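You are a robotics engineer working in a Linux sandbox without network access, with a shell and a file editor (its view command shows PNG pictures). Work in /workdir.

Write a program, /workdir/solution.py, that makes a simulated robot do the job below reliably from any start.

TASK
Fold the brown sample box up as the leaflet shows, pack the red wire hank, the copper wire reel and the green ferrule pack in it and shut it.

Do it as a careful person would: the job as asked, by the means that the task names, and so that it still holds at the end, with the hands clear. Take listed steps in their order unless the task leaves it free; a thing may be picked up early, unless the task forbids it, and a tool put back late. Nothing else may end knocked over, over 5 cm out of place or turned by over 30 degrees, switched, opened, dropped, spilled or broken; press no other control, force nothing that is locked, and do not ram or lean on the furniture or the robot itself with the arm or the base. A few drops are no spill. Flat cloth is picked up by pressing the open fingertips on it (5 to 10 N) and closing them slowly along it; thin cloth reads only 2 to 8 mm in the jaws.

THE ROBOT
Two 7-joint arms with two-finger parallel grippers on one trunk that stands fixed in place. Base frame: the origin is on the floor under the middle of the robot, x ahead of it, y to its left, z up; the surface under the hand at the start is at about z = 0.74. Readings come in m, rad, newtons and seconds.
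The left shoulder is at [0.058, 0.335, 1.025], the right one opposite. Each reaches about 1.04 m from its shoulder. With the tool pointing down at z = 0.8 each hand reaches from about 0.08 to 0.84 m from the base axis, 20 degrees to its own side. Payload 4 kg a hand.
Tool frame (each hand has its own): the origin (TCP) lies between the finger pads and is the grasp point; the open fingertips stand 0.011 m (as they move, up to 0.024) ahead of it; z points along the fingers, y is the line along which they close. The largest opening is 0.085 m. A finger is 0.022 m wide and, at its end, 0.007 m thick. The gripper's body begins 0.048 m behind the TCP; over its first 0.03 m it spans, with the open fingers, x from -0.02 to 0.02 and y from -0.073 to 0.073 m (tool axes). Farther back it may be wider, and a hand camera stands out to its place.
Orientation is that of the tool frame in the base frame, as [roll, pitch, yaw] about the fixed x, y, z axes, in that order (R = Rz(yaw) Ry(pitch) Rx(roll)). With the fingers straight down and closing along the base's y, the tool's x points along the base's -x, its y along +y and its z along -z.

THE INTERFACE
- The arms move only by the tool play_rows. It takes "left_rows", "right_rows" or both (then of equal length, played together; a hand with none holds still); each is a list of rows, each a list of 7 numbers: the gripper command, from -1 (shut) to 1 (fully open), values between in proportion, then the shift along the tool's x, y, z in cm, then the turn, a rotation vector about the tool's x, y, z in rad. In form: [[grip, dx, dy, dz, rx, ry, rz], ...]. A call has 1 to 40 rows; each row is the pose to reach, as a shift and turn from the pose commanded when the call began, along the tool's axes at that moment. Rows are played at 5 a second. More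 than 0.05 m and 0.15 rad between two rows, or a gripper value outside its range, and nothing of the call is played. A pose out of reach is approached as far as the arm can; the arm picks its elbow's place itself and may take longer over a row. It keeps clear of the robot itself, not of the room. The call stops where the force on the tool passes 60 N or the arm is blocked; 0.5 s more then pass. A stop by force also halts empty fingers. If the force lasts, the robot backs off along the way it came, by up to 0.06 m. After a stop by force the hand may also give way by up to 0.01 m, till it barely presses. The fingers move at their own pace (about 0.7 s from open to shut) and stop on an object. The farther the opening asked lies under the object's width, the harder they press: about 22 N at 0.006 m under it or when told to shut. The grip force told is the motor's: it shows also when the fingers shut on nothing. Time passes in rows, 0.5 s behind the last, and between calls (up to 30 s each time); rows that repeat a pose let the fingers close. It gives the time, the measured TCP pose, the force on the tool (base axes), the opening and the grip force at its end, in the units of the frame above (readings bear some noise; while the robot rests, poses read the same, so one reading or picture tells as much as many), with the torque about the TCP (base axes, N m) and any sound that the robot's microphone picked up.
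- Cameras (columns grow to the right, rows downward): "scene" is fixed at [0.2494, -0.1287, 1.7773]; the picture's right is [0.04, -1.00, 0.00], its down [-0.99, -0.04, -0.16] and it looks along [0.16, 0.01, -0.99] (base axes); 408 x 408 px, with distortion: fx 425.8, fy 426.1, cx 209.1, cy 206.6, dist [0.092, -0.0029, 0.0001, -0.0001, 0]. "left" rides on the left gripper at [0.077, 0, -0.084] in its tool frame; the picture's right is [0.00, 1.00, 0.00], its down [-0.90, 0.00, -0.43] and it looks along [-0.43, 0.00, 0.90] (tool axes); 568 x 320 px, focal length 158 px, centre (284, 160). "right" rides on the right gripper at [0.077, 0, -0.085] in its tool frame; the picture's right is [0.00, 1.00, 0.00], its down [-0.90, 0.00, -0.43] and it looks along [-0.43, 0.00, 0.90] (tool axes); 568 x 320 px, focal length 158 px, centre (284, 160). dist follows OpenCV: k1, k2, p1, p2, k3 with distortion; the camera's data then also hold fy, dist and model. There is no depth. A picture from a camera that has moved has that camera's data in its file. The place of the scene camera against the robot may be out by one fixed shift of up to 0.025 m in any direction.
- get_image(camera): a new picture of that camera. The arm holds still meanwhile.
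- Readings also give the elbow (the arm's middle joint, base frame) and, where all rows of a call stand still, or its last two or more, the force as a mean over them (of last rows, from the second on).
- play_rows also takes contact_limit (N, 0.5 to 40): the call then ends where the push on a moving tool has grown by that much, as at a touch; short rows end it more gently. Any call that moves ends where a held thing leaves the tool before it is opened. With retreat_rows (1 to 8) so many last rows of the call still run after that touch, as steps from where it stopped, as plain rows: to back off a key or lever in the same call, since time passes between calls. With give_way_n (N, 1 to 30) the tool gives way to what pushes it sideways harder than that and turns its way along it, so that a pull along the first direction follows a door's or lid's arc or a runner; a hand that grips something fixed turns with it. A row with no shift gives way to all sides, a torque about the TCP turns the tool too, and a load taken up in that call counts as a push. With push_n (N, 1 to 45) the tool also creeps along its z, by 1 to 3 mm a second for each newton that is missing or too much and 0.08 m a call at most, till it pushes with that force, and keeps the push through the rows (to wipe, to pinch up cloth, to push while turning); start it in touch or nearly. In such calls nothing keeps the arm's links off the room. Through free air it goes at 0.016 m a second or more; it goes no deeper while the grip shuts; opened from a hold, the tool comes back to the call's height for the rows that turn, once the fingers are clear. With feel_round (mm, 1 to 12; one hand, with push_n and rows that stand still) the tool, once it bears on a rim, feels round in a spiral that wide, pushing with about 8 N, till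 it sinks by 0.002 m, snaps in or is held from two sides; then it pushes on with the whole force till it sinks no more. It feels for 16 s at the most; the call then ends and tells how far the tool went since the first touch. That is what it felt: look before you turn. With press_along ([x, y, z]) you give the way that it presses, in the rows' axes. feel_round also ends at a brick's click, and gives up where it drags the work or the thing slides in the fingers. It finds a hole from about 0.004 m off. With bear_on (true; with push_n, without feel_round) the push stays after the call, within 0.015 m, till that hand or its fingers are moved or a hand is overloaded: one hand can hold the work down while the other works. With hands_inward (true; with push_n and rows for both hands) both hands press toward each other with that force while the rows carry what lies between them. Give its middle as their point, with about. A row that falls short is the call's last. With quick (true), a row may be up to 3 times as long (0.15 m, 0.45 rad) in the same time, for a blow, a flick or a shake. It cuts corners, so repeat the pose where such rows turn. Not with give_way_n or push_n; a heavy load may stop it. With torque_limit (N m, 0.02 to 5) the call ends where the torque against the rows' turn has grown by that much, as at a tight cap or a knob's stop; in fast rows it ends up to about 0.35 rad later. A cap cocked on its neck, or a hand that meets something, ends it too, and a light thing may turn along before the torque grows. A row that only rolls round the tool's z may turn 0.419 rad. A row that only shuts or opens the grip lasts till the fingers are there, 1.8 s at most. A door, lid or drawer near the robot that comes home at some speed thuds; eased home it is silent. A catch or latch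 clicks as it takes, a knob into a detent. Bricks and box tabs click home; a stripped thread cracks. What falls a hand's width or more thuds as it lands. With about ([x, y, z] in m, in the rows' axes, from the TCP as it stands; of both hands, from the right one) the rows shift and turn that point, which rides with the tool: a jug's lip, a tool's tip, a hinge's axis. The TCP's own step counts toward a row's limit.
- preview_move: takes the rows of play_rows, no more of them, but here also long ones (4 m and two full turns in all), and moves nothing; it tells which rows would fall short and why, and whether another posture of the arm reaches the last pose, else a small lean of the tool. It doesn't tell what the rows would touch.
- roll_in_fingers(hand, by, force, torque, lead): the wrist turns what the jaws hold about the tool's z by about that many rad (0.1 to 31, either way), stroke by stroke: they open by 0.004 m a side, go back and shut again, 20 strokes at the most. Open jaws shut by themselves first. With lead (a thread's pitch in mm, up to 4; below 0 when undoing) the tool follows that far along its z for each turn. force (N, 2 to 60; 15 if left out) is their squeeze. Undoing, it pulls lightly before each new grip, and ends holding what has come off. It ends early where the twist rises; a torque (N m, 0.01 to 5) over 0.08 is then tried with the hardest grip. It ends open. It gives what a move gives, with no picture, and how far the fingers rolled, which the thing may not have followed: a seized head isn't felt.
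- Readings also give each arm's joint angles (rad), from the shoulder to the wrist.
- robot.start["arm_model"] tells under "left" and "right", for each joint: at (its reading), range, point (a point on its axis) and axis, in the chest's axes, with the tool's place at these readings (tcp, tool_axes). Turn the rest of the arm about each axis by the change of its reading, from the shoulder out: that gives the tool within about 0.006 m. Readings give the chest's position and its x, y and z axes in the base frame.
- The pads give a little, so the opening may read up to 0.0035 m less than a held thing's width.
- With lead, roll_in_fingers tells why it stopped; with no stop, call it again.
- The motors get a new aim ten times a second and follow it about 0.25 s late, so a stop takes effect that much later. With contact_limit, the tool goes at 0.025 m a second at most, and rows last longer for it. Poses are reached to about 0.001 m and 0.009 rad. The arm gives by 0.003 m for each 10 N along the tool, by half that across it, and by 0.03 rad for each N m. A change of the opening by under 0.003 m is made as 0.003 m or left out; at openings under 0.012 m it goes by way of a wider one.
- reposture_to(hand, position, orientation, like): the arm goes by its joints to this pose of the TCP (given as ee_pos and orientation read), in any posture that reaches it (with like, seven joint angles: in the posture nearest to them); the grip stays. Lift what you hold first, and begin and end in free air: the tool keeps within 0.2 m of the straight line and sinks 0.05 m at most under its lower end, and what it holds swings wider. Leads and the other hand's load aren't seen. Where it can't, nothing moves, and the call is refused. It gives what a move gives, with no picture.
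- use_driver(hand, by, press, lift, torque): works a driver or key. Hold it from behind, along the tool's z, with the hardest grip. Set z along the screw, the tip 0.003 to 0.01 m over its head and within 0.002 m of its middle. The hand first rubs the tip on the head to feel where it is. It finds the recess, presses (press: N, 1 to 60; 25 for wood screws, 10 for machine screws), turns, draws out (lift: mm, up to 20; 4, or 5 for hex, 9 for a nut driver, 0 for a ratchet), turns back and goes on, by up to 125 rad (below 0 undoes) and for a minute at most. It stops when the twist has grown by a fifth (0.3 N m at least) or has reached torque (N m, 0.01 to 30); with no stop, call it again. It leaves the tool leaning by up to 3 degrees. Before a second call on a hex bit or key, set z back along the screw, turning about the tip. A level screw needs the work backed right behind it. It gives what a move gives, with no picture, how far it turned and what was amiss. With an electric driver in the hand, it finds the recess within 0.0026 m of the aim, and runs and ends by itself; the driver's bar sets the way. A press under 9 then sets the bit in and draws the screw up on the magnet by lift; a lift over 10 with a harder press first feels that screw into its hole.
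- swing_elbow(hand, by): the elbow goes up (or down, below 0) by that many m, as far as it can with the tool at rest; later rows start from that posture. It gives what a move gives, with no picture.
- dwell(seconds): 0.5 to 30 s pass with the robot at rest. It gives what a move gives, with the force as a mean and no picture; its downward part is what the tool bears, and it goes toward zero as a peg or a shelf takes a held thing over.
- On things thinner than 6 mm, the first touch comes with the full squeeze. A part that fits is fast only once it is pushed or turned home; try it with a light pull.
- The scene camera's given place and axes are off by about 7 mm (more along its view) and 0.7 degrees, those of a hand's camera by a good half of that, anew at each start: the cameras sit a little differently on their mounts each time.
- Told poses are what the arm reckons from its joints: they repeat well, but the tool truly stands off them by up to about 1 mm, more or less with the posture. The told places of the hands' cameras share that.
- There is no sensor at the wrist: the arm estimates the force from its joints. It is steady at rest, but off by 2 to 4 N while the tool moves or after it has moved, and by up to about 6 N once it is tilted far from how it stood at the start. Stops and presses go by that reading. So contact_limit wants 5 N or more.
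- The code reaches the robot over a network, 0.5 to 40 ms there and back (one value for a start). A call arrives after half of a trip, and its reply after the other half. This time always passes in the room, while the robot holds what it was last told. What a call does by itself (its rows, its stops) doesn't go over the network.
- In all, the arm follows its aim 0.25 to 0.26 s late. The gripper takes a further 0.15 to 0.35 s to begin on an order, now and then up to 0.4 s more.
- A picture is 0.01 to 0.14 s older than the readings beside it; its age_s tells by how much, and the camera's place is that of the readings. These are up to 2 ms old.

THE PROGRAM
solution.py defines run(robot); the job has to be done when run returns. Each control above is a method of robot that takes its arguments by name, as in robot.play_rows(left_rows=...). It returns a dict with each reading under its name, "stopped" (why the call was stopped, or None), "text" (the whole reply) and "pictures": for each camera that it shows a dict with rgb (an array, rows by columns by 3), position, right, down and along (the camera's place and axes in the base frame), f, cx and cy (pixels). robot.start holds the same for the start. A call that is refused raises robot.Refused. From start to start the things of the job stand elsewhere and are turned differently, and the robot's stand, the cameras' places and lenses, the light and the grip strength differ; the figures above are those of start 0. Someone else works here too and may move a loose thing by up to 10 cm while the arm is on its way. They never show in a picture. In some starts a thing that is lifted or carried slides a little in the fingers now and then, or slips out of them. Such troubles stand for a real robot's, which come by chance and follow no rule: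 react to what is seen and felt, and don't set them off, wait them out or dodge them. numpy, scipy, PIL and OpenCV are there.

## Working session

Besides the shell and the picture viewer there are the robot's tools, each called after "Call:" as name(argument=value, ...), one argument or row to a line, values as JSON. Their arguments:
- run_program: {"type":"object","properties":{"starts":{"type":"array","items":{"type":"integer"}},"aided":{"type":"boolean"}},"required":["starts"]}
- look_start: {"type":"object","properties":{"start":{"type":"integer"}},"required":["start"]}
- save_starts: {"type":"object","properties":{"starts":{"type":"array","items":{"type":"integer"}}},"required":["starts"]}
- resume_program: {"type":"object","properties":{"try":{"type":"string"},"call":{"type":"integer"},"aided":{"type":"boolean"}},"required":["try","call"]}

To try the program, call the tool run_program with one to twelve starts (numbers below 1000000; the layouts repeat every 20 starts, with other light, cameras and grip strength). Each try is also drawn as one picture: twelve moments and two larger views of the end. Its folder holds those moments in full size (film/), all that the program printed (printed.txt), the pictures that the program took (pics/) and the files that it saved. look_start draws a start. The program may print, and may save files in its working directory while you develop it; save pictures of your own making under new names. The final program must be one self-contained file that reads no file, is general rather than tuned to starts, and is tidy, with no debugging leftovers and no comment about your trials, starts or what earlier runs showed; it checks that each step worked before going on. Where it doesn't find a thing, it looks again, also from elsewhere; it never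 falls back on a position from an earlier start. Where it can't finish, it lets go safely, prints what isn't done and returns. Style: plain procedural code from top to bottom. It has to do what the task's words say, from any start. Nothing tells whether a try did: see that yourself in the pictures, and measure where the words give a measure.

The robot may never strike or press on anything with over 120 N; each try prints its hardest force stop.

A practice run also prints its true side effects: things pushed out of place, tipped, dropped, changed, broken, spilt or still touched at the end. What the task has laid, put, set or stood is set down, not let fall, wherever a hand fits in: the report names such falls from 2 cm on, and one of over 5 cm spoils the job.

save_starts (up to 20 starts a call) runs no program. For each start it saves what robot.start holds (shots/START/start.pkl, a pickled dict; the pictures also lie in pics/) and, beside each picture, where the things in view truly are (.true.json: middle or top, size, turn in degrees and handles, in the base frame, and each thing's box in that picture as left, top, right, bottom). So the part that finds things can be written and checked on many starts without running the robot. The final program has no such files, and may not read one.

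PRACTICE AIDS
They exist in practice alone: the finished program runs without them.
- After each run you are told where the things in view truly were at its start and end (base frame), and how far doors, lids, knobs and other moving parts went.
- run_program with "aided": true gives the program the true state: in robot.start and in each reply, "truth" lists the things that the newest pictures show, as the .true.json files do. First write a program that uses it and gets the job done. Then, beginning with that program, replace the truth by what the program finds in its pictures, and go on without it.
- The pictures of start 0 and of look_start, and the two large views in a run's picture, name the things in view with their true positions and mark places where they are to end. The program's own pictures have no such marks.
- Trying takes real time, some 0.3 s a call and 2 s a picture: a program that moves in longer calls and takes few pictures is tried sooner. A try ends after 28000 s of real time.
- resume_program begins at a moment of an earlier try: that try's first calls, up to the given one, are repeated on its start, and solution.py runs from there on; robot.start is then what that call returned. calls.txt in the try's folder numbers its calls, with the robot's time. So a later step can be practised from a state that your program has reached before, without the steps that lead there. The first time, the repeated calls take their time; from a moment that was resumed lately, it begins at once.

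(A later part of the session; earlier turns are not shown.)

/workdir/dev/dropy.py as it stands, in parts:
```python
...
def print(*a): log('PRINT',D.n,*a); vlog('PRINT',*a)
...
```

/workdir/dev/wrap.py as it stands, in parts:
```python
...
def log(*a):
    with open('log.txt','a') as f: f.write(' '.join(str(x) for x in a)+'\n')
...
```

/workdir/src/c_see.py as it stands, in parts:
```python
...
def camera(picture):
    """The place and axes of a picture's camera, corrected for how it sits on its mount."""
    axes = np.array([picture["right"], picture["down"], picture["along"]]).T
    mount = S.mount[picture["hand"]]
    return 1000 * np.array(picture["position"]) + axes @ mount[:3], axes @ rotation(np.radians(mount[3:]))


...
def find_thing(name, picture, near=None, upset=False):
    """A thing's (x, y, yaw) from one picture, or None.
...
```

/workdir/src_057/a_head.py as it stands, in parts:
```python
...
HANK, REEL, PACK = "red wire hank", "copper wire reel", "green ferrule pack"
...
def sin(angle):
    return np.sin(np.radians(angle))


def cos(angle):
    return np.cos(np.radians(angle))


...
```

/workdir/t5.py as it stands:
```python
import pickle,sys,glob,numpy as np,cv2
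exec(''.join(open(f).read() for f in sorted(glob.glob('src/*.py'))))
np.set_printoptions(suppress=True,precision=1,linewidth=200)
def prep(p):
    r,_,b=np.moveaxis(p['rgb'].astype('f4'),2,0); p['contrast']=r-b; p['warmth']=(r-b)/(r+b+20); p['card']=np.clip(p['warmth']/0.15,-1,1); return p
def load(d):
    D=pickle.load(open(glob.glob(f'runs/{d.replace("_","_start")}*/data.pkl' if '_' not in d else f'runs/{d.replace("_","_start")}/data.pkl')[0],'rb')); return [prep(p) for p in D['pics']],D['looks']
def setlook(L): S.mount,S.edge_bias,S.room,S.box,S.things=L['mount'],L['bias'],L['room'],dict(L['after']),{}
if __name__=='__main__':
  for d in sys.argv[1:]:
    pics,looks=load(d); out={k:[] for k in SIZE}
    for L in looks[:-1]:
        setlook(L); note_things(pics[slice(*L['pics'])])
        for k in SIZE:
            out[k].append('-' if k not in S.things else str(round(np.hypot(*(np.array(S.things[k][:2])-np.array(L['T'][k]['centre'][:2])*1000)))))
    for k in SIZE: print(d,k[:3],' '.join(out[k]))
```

```bash
cd /workdir && cat > dl <<'E'
#!/usr/bin/env python3
import sys,glob,re
for d in sorted(glob.glob('/workdir/runs/'+sys.argv[1].replace('_','_start')+'*')):
    print('##',d[14:]); on=0; out=[]; k=0
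    for l in open(d+'/log.txt'):
        l=re.sub(r' +',' ',l.strip()).replace('[ ','[').replace(' ]',']').replace('. ',' ').replace('.]',']')
        if l.startswith('DROP'): on=1; k=0
        if not on or 'dev drop' in l or l.startswith(('look','close','red','cop','gre','TEXT 1','END')) or re.match(r'TEXT \d',l): continue
        l=re.sub(r'(\d)\.\d+',r'\1',l).replace('array','').replace('PRINT ','').replace('Trying again: ','').replace('TEXT ','')
        if l.startswith('carried'): l=l[:11]
        if l.startswith('upset'): l=l[:9]
        if l.startswith('CYCLE'): l=l[:14]
        k+=1
        if k<int(sys.argv[2]) or 'Not done' in l: out.append(('\n' if l.startswith('DROP') else '')+l[:90])
    print(' | '.join(out)[1:])
E
chmod +x dl; ./dl 058 7
```

```text
## 058_start62
DROP 315 lim 75 red [8 -35 22] yaw -2 tilt 90 | dragged red [9 -35] to [18 -17] (([14, -18 , 22]), 174) | carried red | carried red | 363 stopped in row 6 (left hand): the held thing left the tool; the commanded pose is now  | carried cop | 
DROP 412 lim 83 gre [-15 -66 23] yaw 0 tilt 90 | dragged gre [-14 -65] to [-30 -17] (([-21, -68, 23]), 177) | carried gre | dragged gre [-20 -67] to [-10 -18] (([-18 , -51, 22]), 177) | carried gre | dragged gre [-17 -53] to [-17 -18] (([-20, -29, 13]), 170) | 
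DROP 575 lim 100 red [-14 45 22] yaw 68 tilt 90 | carried red | CYCLE done 593 | carried red | carried cop | dragged gre [-22 -29] to [-9 -13] (([-13, -14, 13]), 153) | 
DROP 672 lim 98 red [13 -139 19] yaw -40 tilt 90 | dragged red [14 -139] to [12 -149] (([12, -146, 19]), -60) | carried red | carried red | 
DROP 725 on red cop [-1 49 52] yaw 1 tilt 0 | 736 the copper wire reel is not where it was | 756 the copper wire reel is not where it was | 776 the copper wire reel is not where it was | 796 the copper wire reel is not where it was | 816 the copper wire reel is not where it was | 965 Not done: packing the three things, and the steps after it.
## 058_start63
DROP 373 lim 60 red [-47 -54 41] yaw 18 tilt 38 | dragged red [-50 -56] to [-26 -13] (([-28 , -41, 12]), -154) | carried red | dragged red [-27 -42] to [-12 -16] (([-16, -18, 12]), -154) | carried red | carried red | 
DROP 454 lim 66 cop [-28 -27 13] yaw -62 tilt 180 | dragged cop [-27 -26] to [-13 -40] (([-14, -40, 13]), -62) | carried cop | carried cop | 502 stopped in row 9 (left hand): the held thing left the tool; the commanded pose is now  | carried gre | 
DROP 607 lim 83 red [-96 -199 9] yaw -90 tilt 0 | upset red | dragged red [-41 -73] to [-18 -47] (([-96, -198, 9]), 90) | carried red | dragged red [-16 -49] to [-8 -20] (([-98, -197, 9]), 90) | carried red | 
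DROP 683 lim 54 cop [29 -50 13] yaw -88 tilt 180 | 694 the copper wire reel is not where it was | 714 the copper wire reel is not where it was | 734 the copper wire reel is not where it was | 754 the copper wire reel is not where it was | dragged cop [28 -48] to [8 -48] (([9, -52, 13]), -87) | 904 Not done: packing the three things, and the steps after it.
## 058_start64
DROP 371 lim 86 red [-126 -35 36] yaw 15 tilt 34 | carried red | 
DROP 410 lim 63 cop [2 -40 13] yaw -84 tilt 180 | 421 the copper wire reel is not where it was | carried cop | dragged red [-7 46] to [-16 17] (([-8, 46 , 12]), -2) | carried red | 
DROP 490 lim 99 gre [-25 -117 20] yaw -15 tilt 90 | dragged gre [-25 -116] to [-36 -154] (([-35, -148, 20]), 166) | carried gre | carried red | carried gre | CYCLE done 540 | 
DROP 618 on cop red [79 -195 29] yaw 90 tilt 0 | dragged red [76 -196] to [41 -196] (([39, -193, 19]), -91) | carried red | dragged red [38 -193] to [39 -153] (([40, -193, 19]), -91) | carried red | dragged red [37 -180] to [38 -150] (([40, -193, 19]), -91) | 
DROP 702 lim 73 cop [49 -33 13] yaw 79 tilt 0 | 713 the copper wire reel is not where it was | 733 the copper wire reel is not where it was | 753 the copper wire reel is not where it was | 773 the copper wire reel is not where it was | 793 the copper wire reel is not where it was | 902 Not done: packing the three things, and the steps after it.
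## 058_start65
DROP 372 on gre red [10 -322 29] yaw -65 tilt 0 | dragged red [7 -322] to [-40 -337] (([-7., -325., 21]), -65) | carried red | dragged red [-6 -325] to [-46 -326] (([-43, -326, 9]), -60) | carried red | carried red | 
DROP 443 lim 74 cop [50 -37 13] yaw -61 tilt 180 | dragged cop [45 -33] to [5 -34] (([9, -38, 13]), -63) | carried cop | carried cop | 
DROP 503 lim 94 gre [-35 -135 10] yaw -4 tilt 180 | dragged gre [-34 -134] to [-44 -152] (([-43, -149, 10]), -7) | carried gre | carried gre | CYCLE done 535 | 543 stopped in row 5 (left hand): the held thing left the tool; the commanded pose is now  | 
DROP 609 lim 56 red [-99 -200 9] yaw -89 tilt 0 | dragged red [-19 -43] to [-5 -16] (([-99, -200 , 9]), -92) | carried red | carried red | 661 While drawing back: stopped in row 3 (left hand): the held thing left the tool; the co | 
DROP 669 on gre cop [97 -181 30] yaw -23 tilt 180 | dragged cop [97 -180] to [95 -145] (([97, -181 , 30]), -26) | carried cop | carried cop | 
DROP 722 lim 73 gre [18 -52 25] yaw -17 tilt 57 | dragged gre [19 -47] to [26 -13] (([17, -52, 24]), -13) | carried gre | dragged gre [18 -50] to [23 -16] (([18 , -53, 22]), -9) | carried gre | dragged cop [38 -8] to [9 -1] (([9, -2, 13]), 61) | 900 Not done: packing the three things, and the steps after it.
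## 058_start66
DROP 357 lim 77 red [20 -19 12] yaw 8 tilt 180 | carried red | 388 While drawing back: stopped in row 3 (left hand): the held thing left the tool; the co | 
DROP 396 on gre cop [-129 -265 30] yaw 79 tilt 0 | dragged cop [-128 -264] to [-137 -281] (([-140, -279 , 21]), 70) | carried cop | carried cop | 
DROP 449 on red gre [-2 76 39] yaw 71 tilt 86 | dragged gre [-2 79] to [-36 90] (([-2, 76, 39]), 68) | carried gre | dragged gre [-3 79] to [-36 91] (([-2, 77, 38]), 66) | carried gre | dragged gre [-3 76] to [-36 90] (([-2, 76, 38]), 66) | 755 Not done: packing the three things, and the steps after it.
## 058_start67
DROP 361 lim 62 red [-47 -36 41] yaw 8 tilt 37 | dragged red [-53 -38] to [-49 -19] (([-47, -31 , 41]), 1) | carried red | dragged red [-53 -30] to [-36 -19] (([-47, -31, 41]), 1) | carried red | dragged red [-53 -30] to [-36 -19] (([-47 , -31, 41]), 1) | 
DROP 484 lim 77 cop [42 -52 29] yaw -0 tilt 90 | upset cop | dragged cop [43 -51] to [42 -16] (([41, -16, 13]), 61) | carried cop | 
DROP 528 lim 79 gre [-8 -64 23] yaw -0 tilt 90 | dragged gre [-8 -63] to [-8 -28] (([-7, -46, 24]), 177) | carried gre | dragged cop [42 -16] to [43 -51] (([42 , -50, 13]), 61) | carried cop | 581 the copper wire reel is not where it was | 670 Not done: packing the three things, and the steps after it.
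## 058_start68
DROP 357 lim 98 red [-130 -155 9] yaw 10 tilt 180 | carried red | 388 While drawing back: stopped in row 3 (left hand): the held thing left the tool; the co | 
DROP 396 on gre cop [0 -288 30] yaw 41 tilt 0 | dragged cop [0 -288] to [1 -253] (([1, -269, 10]), 19) | carried cop | carried cop | 
DROP 449 on red gre [-18 49 31] yaw -5 tilt 0 | dragged gre [-16 48] to [-19 13] (([-17, 49, 31]), 177) | carried gre | upset red | dragged red [33 44] to [32 9] (([-1., 45., 12]), -177) | carried red | 677 Not done: packing the three things, and the steps after it.
## 058_start69
DROP 358 lim 78 red [-48 32 12] yaw 76 tilt 0 | dragged red [-47 30] to [-14 9] (([-17, 11, 12]), -98) | carried red | carried red | 
DROP 419 lim 90 cop [-28 -135 26] yaw 0 tilt 90 | upset cop | dragged cop [-24 -134] to [-25 -169] (([-29, -169, 10]), -97) | carried cop | carried cop | 
DROP 474 lim 47 gre [-29 -46 13] yaw -8 tilt 0 | dragged gre [-27 -46] to [-22 -11] (([-26, -17, 13]), 175) | carried gre | CYCLE done 495 | carried red | carried cop | 
DROP 557 lim 98 red [-16 -144 9] yaw 15 tilt 180 | dragged red [-15 -143] to [-24 -110] (([-26, -111, 9]), 18) | carried red | dragged red [-23 -115] to [44 -157] (([42, -158, 9]), 18) | carried red | carried red | 
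DROP 624 lim 55 cop [28 -53 13] yaw -34 tilt 180 | 635 the copper wire reel is not where it was | 655 the copper wire reel is not where it was | 675 the copper wire reel is not where it was | 695 the copper wire reel is not where it was | 715 the copper wire reel is not where it was | 844 Not done: packing the three things, and the steps after it.
## 058_start70
DROP 371 lim 51 red [-3 -49 12] yaw 10 tilt 0 | dragged red [-3 -49] to [16 -14] (([15, -13, 12]), -169) | carried red | carried red | 423 While drawing back: stopped in row 3 (left hand): the held thing left the tool; the co | 
DROP 431 lim 86 cop [50 -57 29] yaw 0 tilt 90 | upset cop | dragged cop [50 -57] to [49 -22] (([49, -21, 13]), -99) | carried cop | 465 the copper wire reel is not where it was | 485 the copper wire reel is not where it was | 674 Not done: packing the three things, and the steps after it.
## 058_start71
DROP 361 lim 79 red [6 -49 22] yaw -13 tilt 90 | dragged red [7 -49] to [27 -14] (([14, -45, 12]), -15) | carried red | dragged red [16 -45] to [23 -16] (([20, -15, 12]), -15) | carried red | carried red | 
DROP 442 lim 53 cop [38 -52 13] yaw 9 tilt 0 | 453 the copper wire reel is not where it was | 473 the copper wire reel is not where it was | 493 the copper wire reel is not where it was | 513 the copper wire reel is not where it was | 533 the copper wire reel is not where it was | 662 Not done: packing the three things, and the steps after it.
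```

```bash
cd /workdir && cat > t11.py <<'E'
from t5 import *
ims=[]
for d,n in (('058_63',684),('058_64',703),('058_69',625),('058_70',455),('058_71',443),('058_67',571),('058_62',726),('058_66',450)):
    pics,looks=load(d); p=[p for p in pics if p['n']>n][0]
    im=cv2.resize(p['rgb'][20:160,214:354],None,fx=2.4,fy=2.4,interpolation=cv2.INTER_CUBIC); cv2.putText(im,f"{d} {p['n']}",(3,14),0,0.5,(255,255,0),1); ims.append(im)
cv2.imwrite('v.png',np.vstack([np.hstack(ims[:4]),np.hstack(ims[4:])])[...,::-1])
E
python3 t11.py; ./vb 058_62 413 445 | grep "drag\|lift" | cut -c1-90
```

```text
417 drag:806 l [-17.3 -60.3 95.6] F[0.9 0.3 0.9] w0.0 
418 drag:809 r [81.3 45.9 99.6] F[1.6 0.4 -0.9] w0.0 
425 drag:812 l [-17.2 -59.9 42.5] F[1.5 1.3 1.9] w0.0 stopped in row 13 (left hand): the f
426 drag:815 l [-32.3 -12.5 40.] F[1.2 0.6 0.8] w0.0 
427 lift:349 l [-31.9 -13.3 140.2] F[1. 0.4 -0.8] w0.0 
438 drag:806 l [-20.4 -61.7 95.5] F[1.6 0.7 0.3] w0.0 
439 drag:809 r [81.4 44.9 99.] F[-0.3 0.2 0.5] w0.0 
```

View /workdir/v.png

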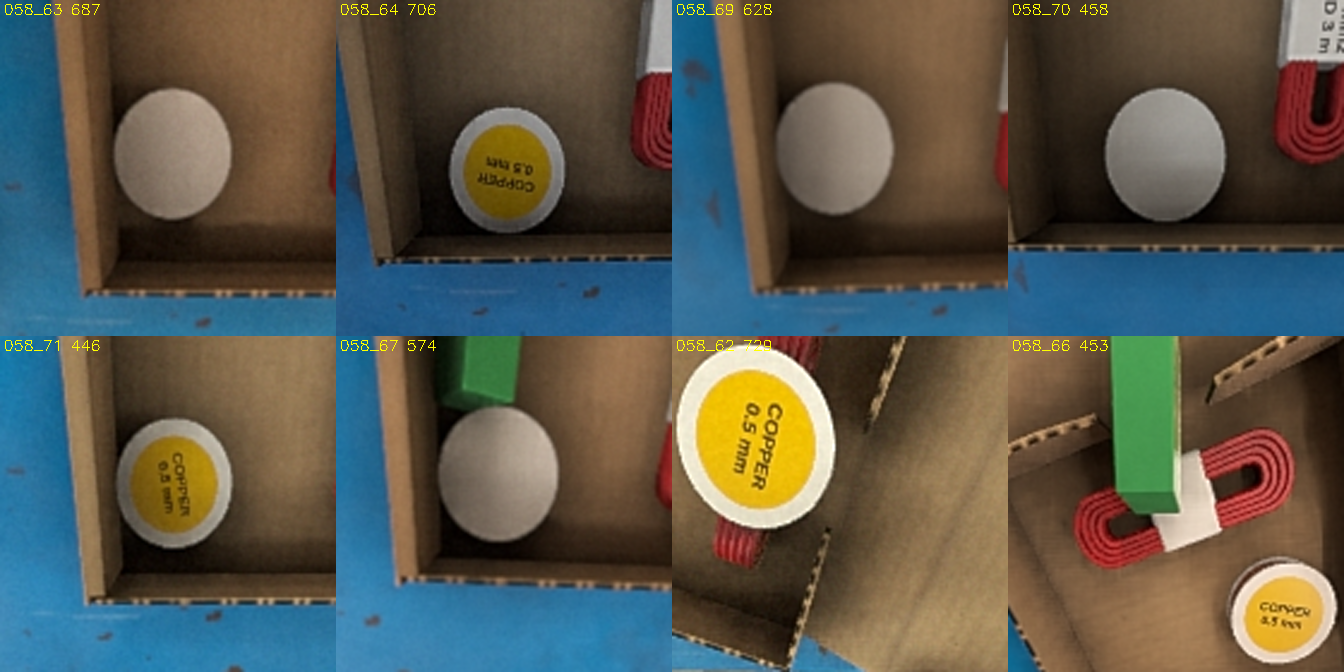

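```bash
cd /workdir && cat > t12.py <<'E'
from t5 import *
import os
from multiprocessing import Pool
old=find_reel
def find_reel2(rgb, usable, grain):
    red, green, blue = np.moveaxis(rgb, 2, 0)
    pale = np.log(np.dstack([np.minimum(red, green), rgb.min(axis=2)]) + 10)
    tinted = (np.minimum(red, green) < np.maximum(50, 0.65 * np.maximum(red, green))).astype("f4")
    def around(image, radius):
        shifts = ([[1, 0, radius * cos(a) / grain], [0, 1, radius * sin(a) / grain]] for a in range(0, 360, 30))
        return np.array([cv2.warpAffine(image, np.array(shift), tinted.shape[::-1], borderMode=cv2.BORDER_REPLICATE) for shift in shifts])
    paler = (around(pale, 22) - around(pale, 31)).max(axis=3)
    score = np.where(usable & (around(tinted, 22).max(axis=0) < 0.5), np.sort(paler, axis=0)[1], 0)
    global last; last=score.max()
    if score.max() < 0.2:
        return None
    labels, _ = ndimage.label(score > 0.6 * score.max())
    return ndimage.center_of_mass(score, labels, labels.flat[np.argmax(score)]), 0.0
def job(d):
    global find_reel
    cv2.setNumThreads(1)
    pics,looks=load(d); out=[]
    for i,p in enumerate(pics):
        if i%2 and i>60: continue
        L=([l for l in looks if l['pics'][0]<=i] or looks)[-1]; setlook(L)
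        t=p['truth'].get(REEL); eye=camera(p)[0]
        c=np.array(t['centre'])*1000 if t else None
        near=tuple(eye[:2]) if eye[2]<990 else None
        r=[]
        for f in (old,find_reel2):
            find_reel=f; q=find_thing(REEL,p,near); r.append(np.nan if not q else 999 if c is None else np.hypot(q[0]-c[0],q[1]-c[1]))
        flat=t and (t['tilt']<8 or t['tilt']>172) and c[2]<756
        out.append((d,p['n'],near is not None,bool(flat),9 if c is None else np.hypot(*(eye[:2]-c[:2]))/(eye[2]-740),*r,last))
    return out
if __name__=='__main__':
    ds=[os.path.basename(d).replace('start','') for d in sorted(glob.glob('runs/058_*')+glob.glob('runs/052_*')+glob.glob('runs/051_*'))]
    R=sum(Pool(os.cpu_count()).map(job,ds),[]); pickle.dump(R,open('/tmp/r12.pkl','wb'))
    A=np.array([r[2:] for r in R],float)
    for near in (1,0):
        for lo,hi in ((0,.3),(.3,.7),(.7,1.3)):
            B=A[(A[:,0]==near)&(A[:,1]==1)&(A[:,2]>=lo)&(A[:,2]<hi)]
            print(near,lo,len(B),'found',(B[:,3:5]<20).mean(0).round(3).tolist(),'err',np.nanpercentile(B[:,3:5],(50,98),axis=0).T.round(1).tolist(),'score',np.percentile(B[:,5],(1,5,50)).round(2).tolist())
    print('false',(A[:,3:5]>20).sum(0),[ (r[0],r[1],r[2],round(r[6]),round(float(r[7]),2)) for r in R if r[6]>20][:20])
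    print('missed',[(r[0],r[1],round(float(r[7]),2)) for r in R if r[3] and r[4]<.3 and not r[6]<20][:20])
E
nproc; time python3 t12.py
```

```text
2multiprocessing.pool.RemoteTraceback: 
"""
Traceback (most recent call last):
  File "/workdir/t12.py", line 33, in job
    out.append((d,p['n'],near is not None,bool(flat),9 if c is None else np.hypot(*(eye[:2]-c[:2]))/(eye[2]-740),*r,last))
                                                                                                                    ^^^^
NameError: name 'last' is not defined. Did you mean: 'list'?
"""

The above exception was the direct cause of the following exception:

Traceback (most recent call last):
  File "/workdir/t12.py", line 37, in <module>
    R=sum(Pool(os.cpu_count()).map(job,ds),[]); pickle.dump(R,open('/tmp/r12.pkl','wb'))
          ~~~~~~~~~~~~~~~~~~~~~~~~^^^^^^^^
NameError: name 'last' is not defined

real	0m2.961s
user	0m3.400s
sys	0m1.632s
```

```bash
cd /workdir && sed -i 's/find_reel=f; q=/import t5; t5.find_reel=f; q=/' t12.py && time python3 t12.py
```

```text
1 0 191 found [0.832, 0.984] err [[1.1, 3.4], [1.0, 2.6]] score [0.15, 0.9, 1.15]
1 0.3 88 found [0.943, 0.943] err [[1.2, 2.9], [1.1, 3.1]] score [0.01, 0.4, 1.16]
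1 0.7 79 found [0.051, 0.051] err [[2.1, 91.2], [3.0, 92.0]] score [0.0, 0.0, 0.06]
0 0 37 found [0.973, 0.973] err [[1.2, 3.0], [1.4, 3.5]] score [0.18, 0.87, 1.32]
0 0.3 639 found [0.496, 0.584] err [[1.5, 6.1], [2.0, 10.1]] score [0.02, 0.03, 0.62]
0 0.7 440 found [0.648, 0.659] err [[1.7, 4.6], [1.9, 4.6]] score [0.02, 0.03, 0.88]
false [51 69] [('051_30', 11, False, 119, 0.72), ('051_31', 11, False, 42, 0.21), ('051_31', 132, False, 541, 0.35), ('052_54', 130, False, 40, 0.38), ('052_59', 209, False, 42, 0.25), ('052_59', 240, False, 42, 0.24), ('052_59', 283, False, 43, 0.27), ('052_61', 130, False, 564, 0.24), ('052_61', 142, False, 570, 0.22), ('052_61', 231, False, 567, 0.22), ('058_62', 509, False, 126, 0.27), ('058_62', 722, False, 28, 0.21), ('058_62', 732, False, 28, 0.46), ('058_62', 742, False, 29, 0.34), ('058_62', 752, False, 28, 0.45), ('058_62', 762, False, 29, 0.23), ('058_62', 772, False, 29, 0.43), ('058_62', 782, False, 29, 0.33), ('058_62', 792, False, 29, 0.47), ('058_62', 802, False, 28, 0.25)]
missed [('058_62', 493, 0.08), ('058_62', 521, 0.06), ('058_62', 553, 0.16), ('058_64', 615, 0.03)]
real	8m3.207s
user	14m23.543s
sys	0m54.212s
```

```bash
cd /workdir && python3 - <<'E'
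import pickle,numpy as np
R=pickle.load(open('/tmp/r12.pkl','rb'))
print([(r[0],r[1],r[2],r[3],round(r[4],1),round(r[6]),round(float(r[7]),2)) for r in R if r[6]>12 and r[7]>0.45])
print('low',[(r[0],r[1],r[2],round(r[4],1),round(float(r[7]),2)) for r in R if r[3] and r[6]<12 and r[7]<0.6 and r[4]<0.45])
print('old false',[(r[0],r[1],r[3],round(r[4],1),round(r[5])) for r in R if r[5]>20][:14])
E
```

```text
[('051_30', 11, False, True, np.float64(2.1), 119, 0.72), ('052_53', 70, False, False, np.float64(0.8), 13, 0.57), ('052_53', 81, False, False, np.float64(0.8), 13, 0.51), ('052_53', 105, False, False, np.float64(0.8), 13, 0.68), ('052_53', 129, False, False, np.float64(0.8), 15, 0.57), ('052_53', 141, False, False, np.float64(0.8), 15, 0.69), ('052_53', 153, False, False, np.float64(0.8), 14, 0.59), ('052_53', 165, False, False, np.float64(0.7), 14, 0.56), ('052_53', 177, False, False, np.float64(0.7), 14, 0.71), ('052_53', 230, False, False, np.float64(0.7), 14, 0.62), ('058_62', 732, False, False, np.float64(0.6), 28, 0.46), ('058_62', 752, False, False, np.float64(0.6), 28, 0.45), ('058_62', 792, False, False, np.float64(0.6), 29, 0.47), ('058_62', 872, False, False, np.float64(0.6), 28, 0.48), ('058_62', 912, False, False, np.float64(0.6), 27, 0.5), ('058_62', 932, False, False, np.float64(0.6), 29, 0.46), ('058_63', 585, False, False, 9, 999, 1.47), ('058_63', 590, True, False, 9, 999, 1.25), ('058_63', 605, False, False, 9, 999, 0.75), ('058_63', 620, False, False, 9, 999, 1.45), ('058_63', 641, False, False, 9, 999, 1.53), ('058_63', 659, False, False, 9, 999, 1.47), ('058_64', 645, False, False, 9, 999, 1.44), ('058_64', 660, False, False, 9, 999, 1.42), ('058_64', 678, False, False, 9, 999, 1.47), ('058_65', 515, False, False, 9, 999, 1.08), ('058_65', 521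, True, False, 9, 999, 1.34), ('058_65', 587, False, False, 9, 999, 1.58), ('058_65', 592, True, False, 9, 999, 1.32), ('058_65', 607, False, False, 9, 999, 1.09), ('058_65', 628, False, False, 9, 999, 1.26), ('058_65', 646, False, False, 9, 999, 1.22), ('058_65', 652, True, False, 9, 999, 1.7), ('058_65', 667, False, False, np.float64(1.2), 27, 0.59), ('058_65', 681, False, False, 9, 999, 0.84), ('058_65', 687, True, False, 9, 999, 1.64), ('058_65', 699, False, False, 9, 999, 1.14), ('058_68', 128, False, True, np.float64(1.9), 35, 0.45), ('058_68', 394, False, False, np.float64(1.5), 34, 0.58)]
low [('058_63', 680, False, np.float64(0.3), 0.34), ('058_63', 700, False, np.float64(0.3), 0.32), ('058_63', 720, False, np.float64(0.3), 0.32), ('058_63', 740, False, np.float64(0.3), 0.38), ('058_63', 760, False, np.float64(0.3), 0.39), ('058_63', 781, False, np.float64(0.3), 0.36), ('058_63', 801, False, np.float64(0.3), 0.35), ('058_63', 814, False, np.float64(0.4), 0.33), ('058_63', 821, False, np.float64(0.3), 0.34), ('058_63', 834, False, np.float64(0.4), 0.36), ('058_63', 841, False, np.float64(0.3), 0.37), ('058_63', 861, False, np.float64(0.3), 0.38), ('058_63', 881, False, np.float64(0.3), 0.42), ('058_63', 901, False, np.float64(0.3), 0.37), ('058_64', 630, False, np.float64(0.2), 0.45), ('058_65', 263, False, np.float64(0.4), 0.37), ('058_65', 325, False, np.float64(0.4), 0.59), ('058_65', 349, False, np.float64(0.4), 0.46), ('058_65', 369, False, np.float64(0.4), 0.42), ('058_65', 384, False, np.float64(0.4), 0.46), ('058_65', 401, False, np.float64(0.4), 0.28), ('058_65', 419, False, np.float64(0.4), 0.4), ('058_65', 726, True, np.float64(0.1), 0.59)]
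old false [('058_62', 722, False, np.float64(0.6), 28), ('058_62', 732, False, np.float64(0.6), 28), ('058_62', 742, False, np.float64(0.6), 29), ('058_62', 752, False, np.float64(0.6), 27), ('058_62', 762, False, np.float64(0.6), 28), ('058_62', 772, False, np.float64(0.6), 29), ('058_62', 782, False, np.float64(0.6), 29), ('058_62', 792, False, np.float64(0.6), 29), ('058_62', 802, False, np.float64(0.6), 28), ('058_62', 812, False, np.float64(0.6), 30), ('058_62', 822, False, np.float64(0.6), 29), ('058_62', 832, False, np.float64(0.6), 29), ('058_62', 842, False, np.float64(0.6), 29), ('058_62', 852, False, np.float64(0.6), 29)]
```

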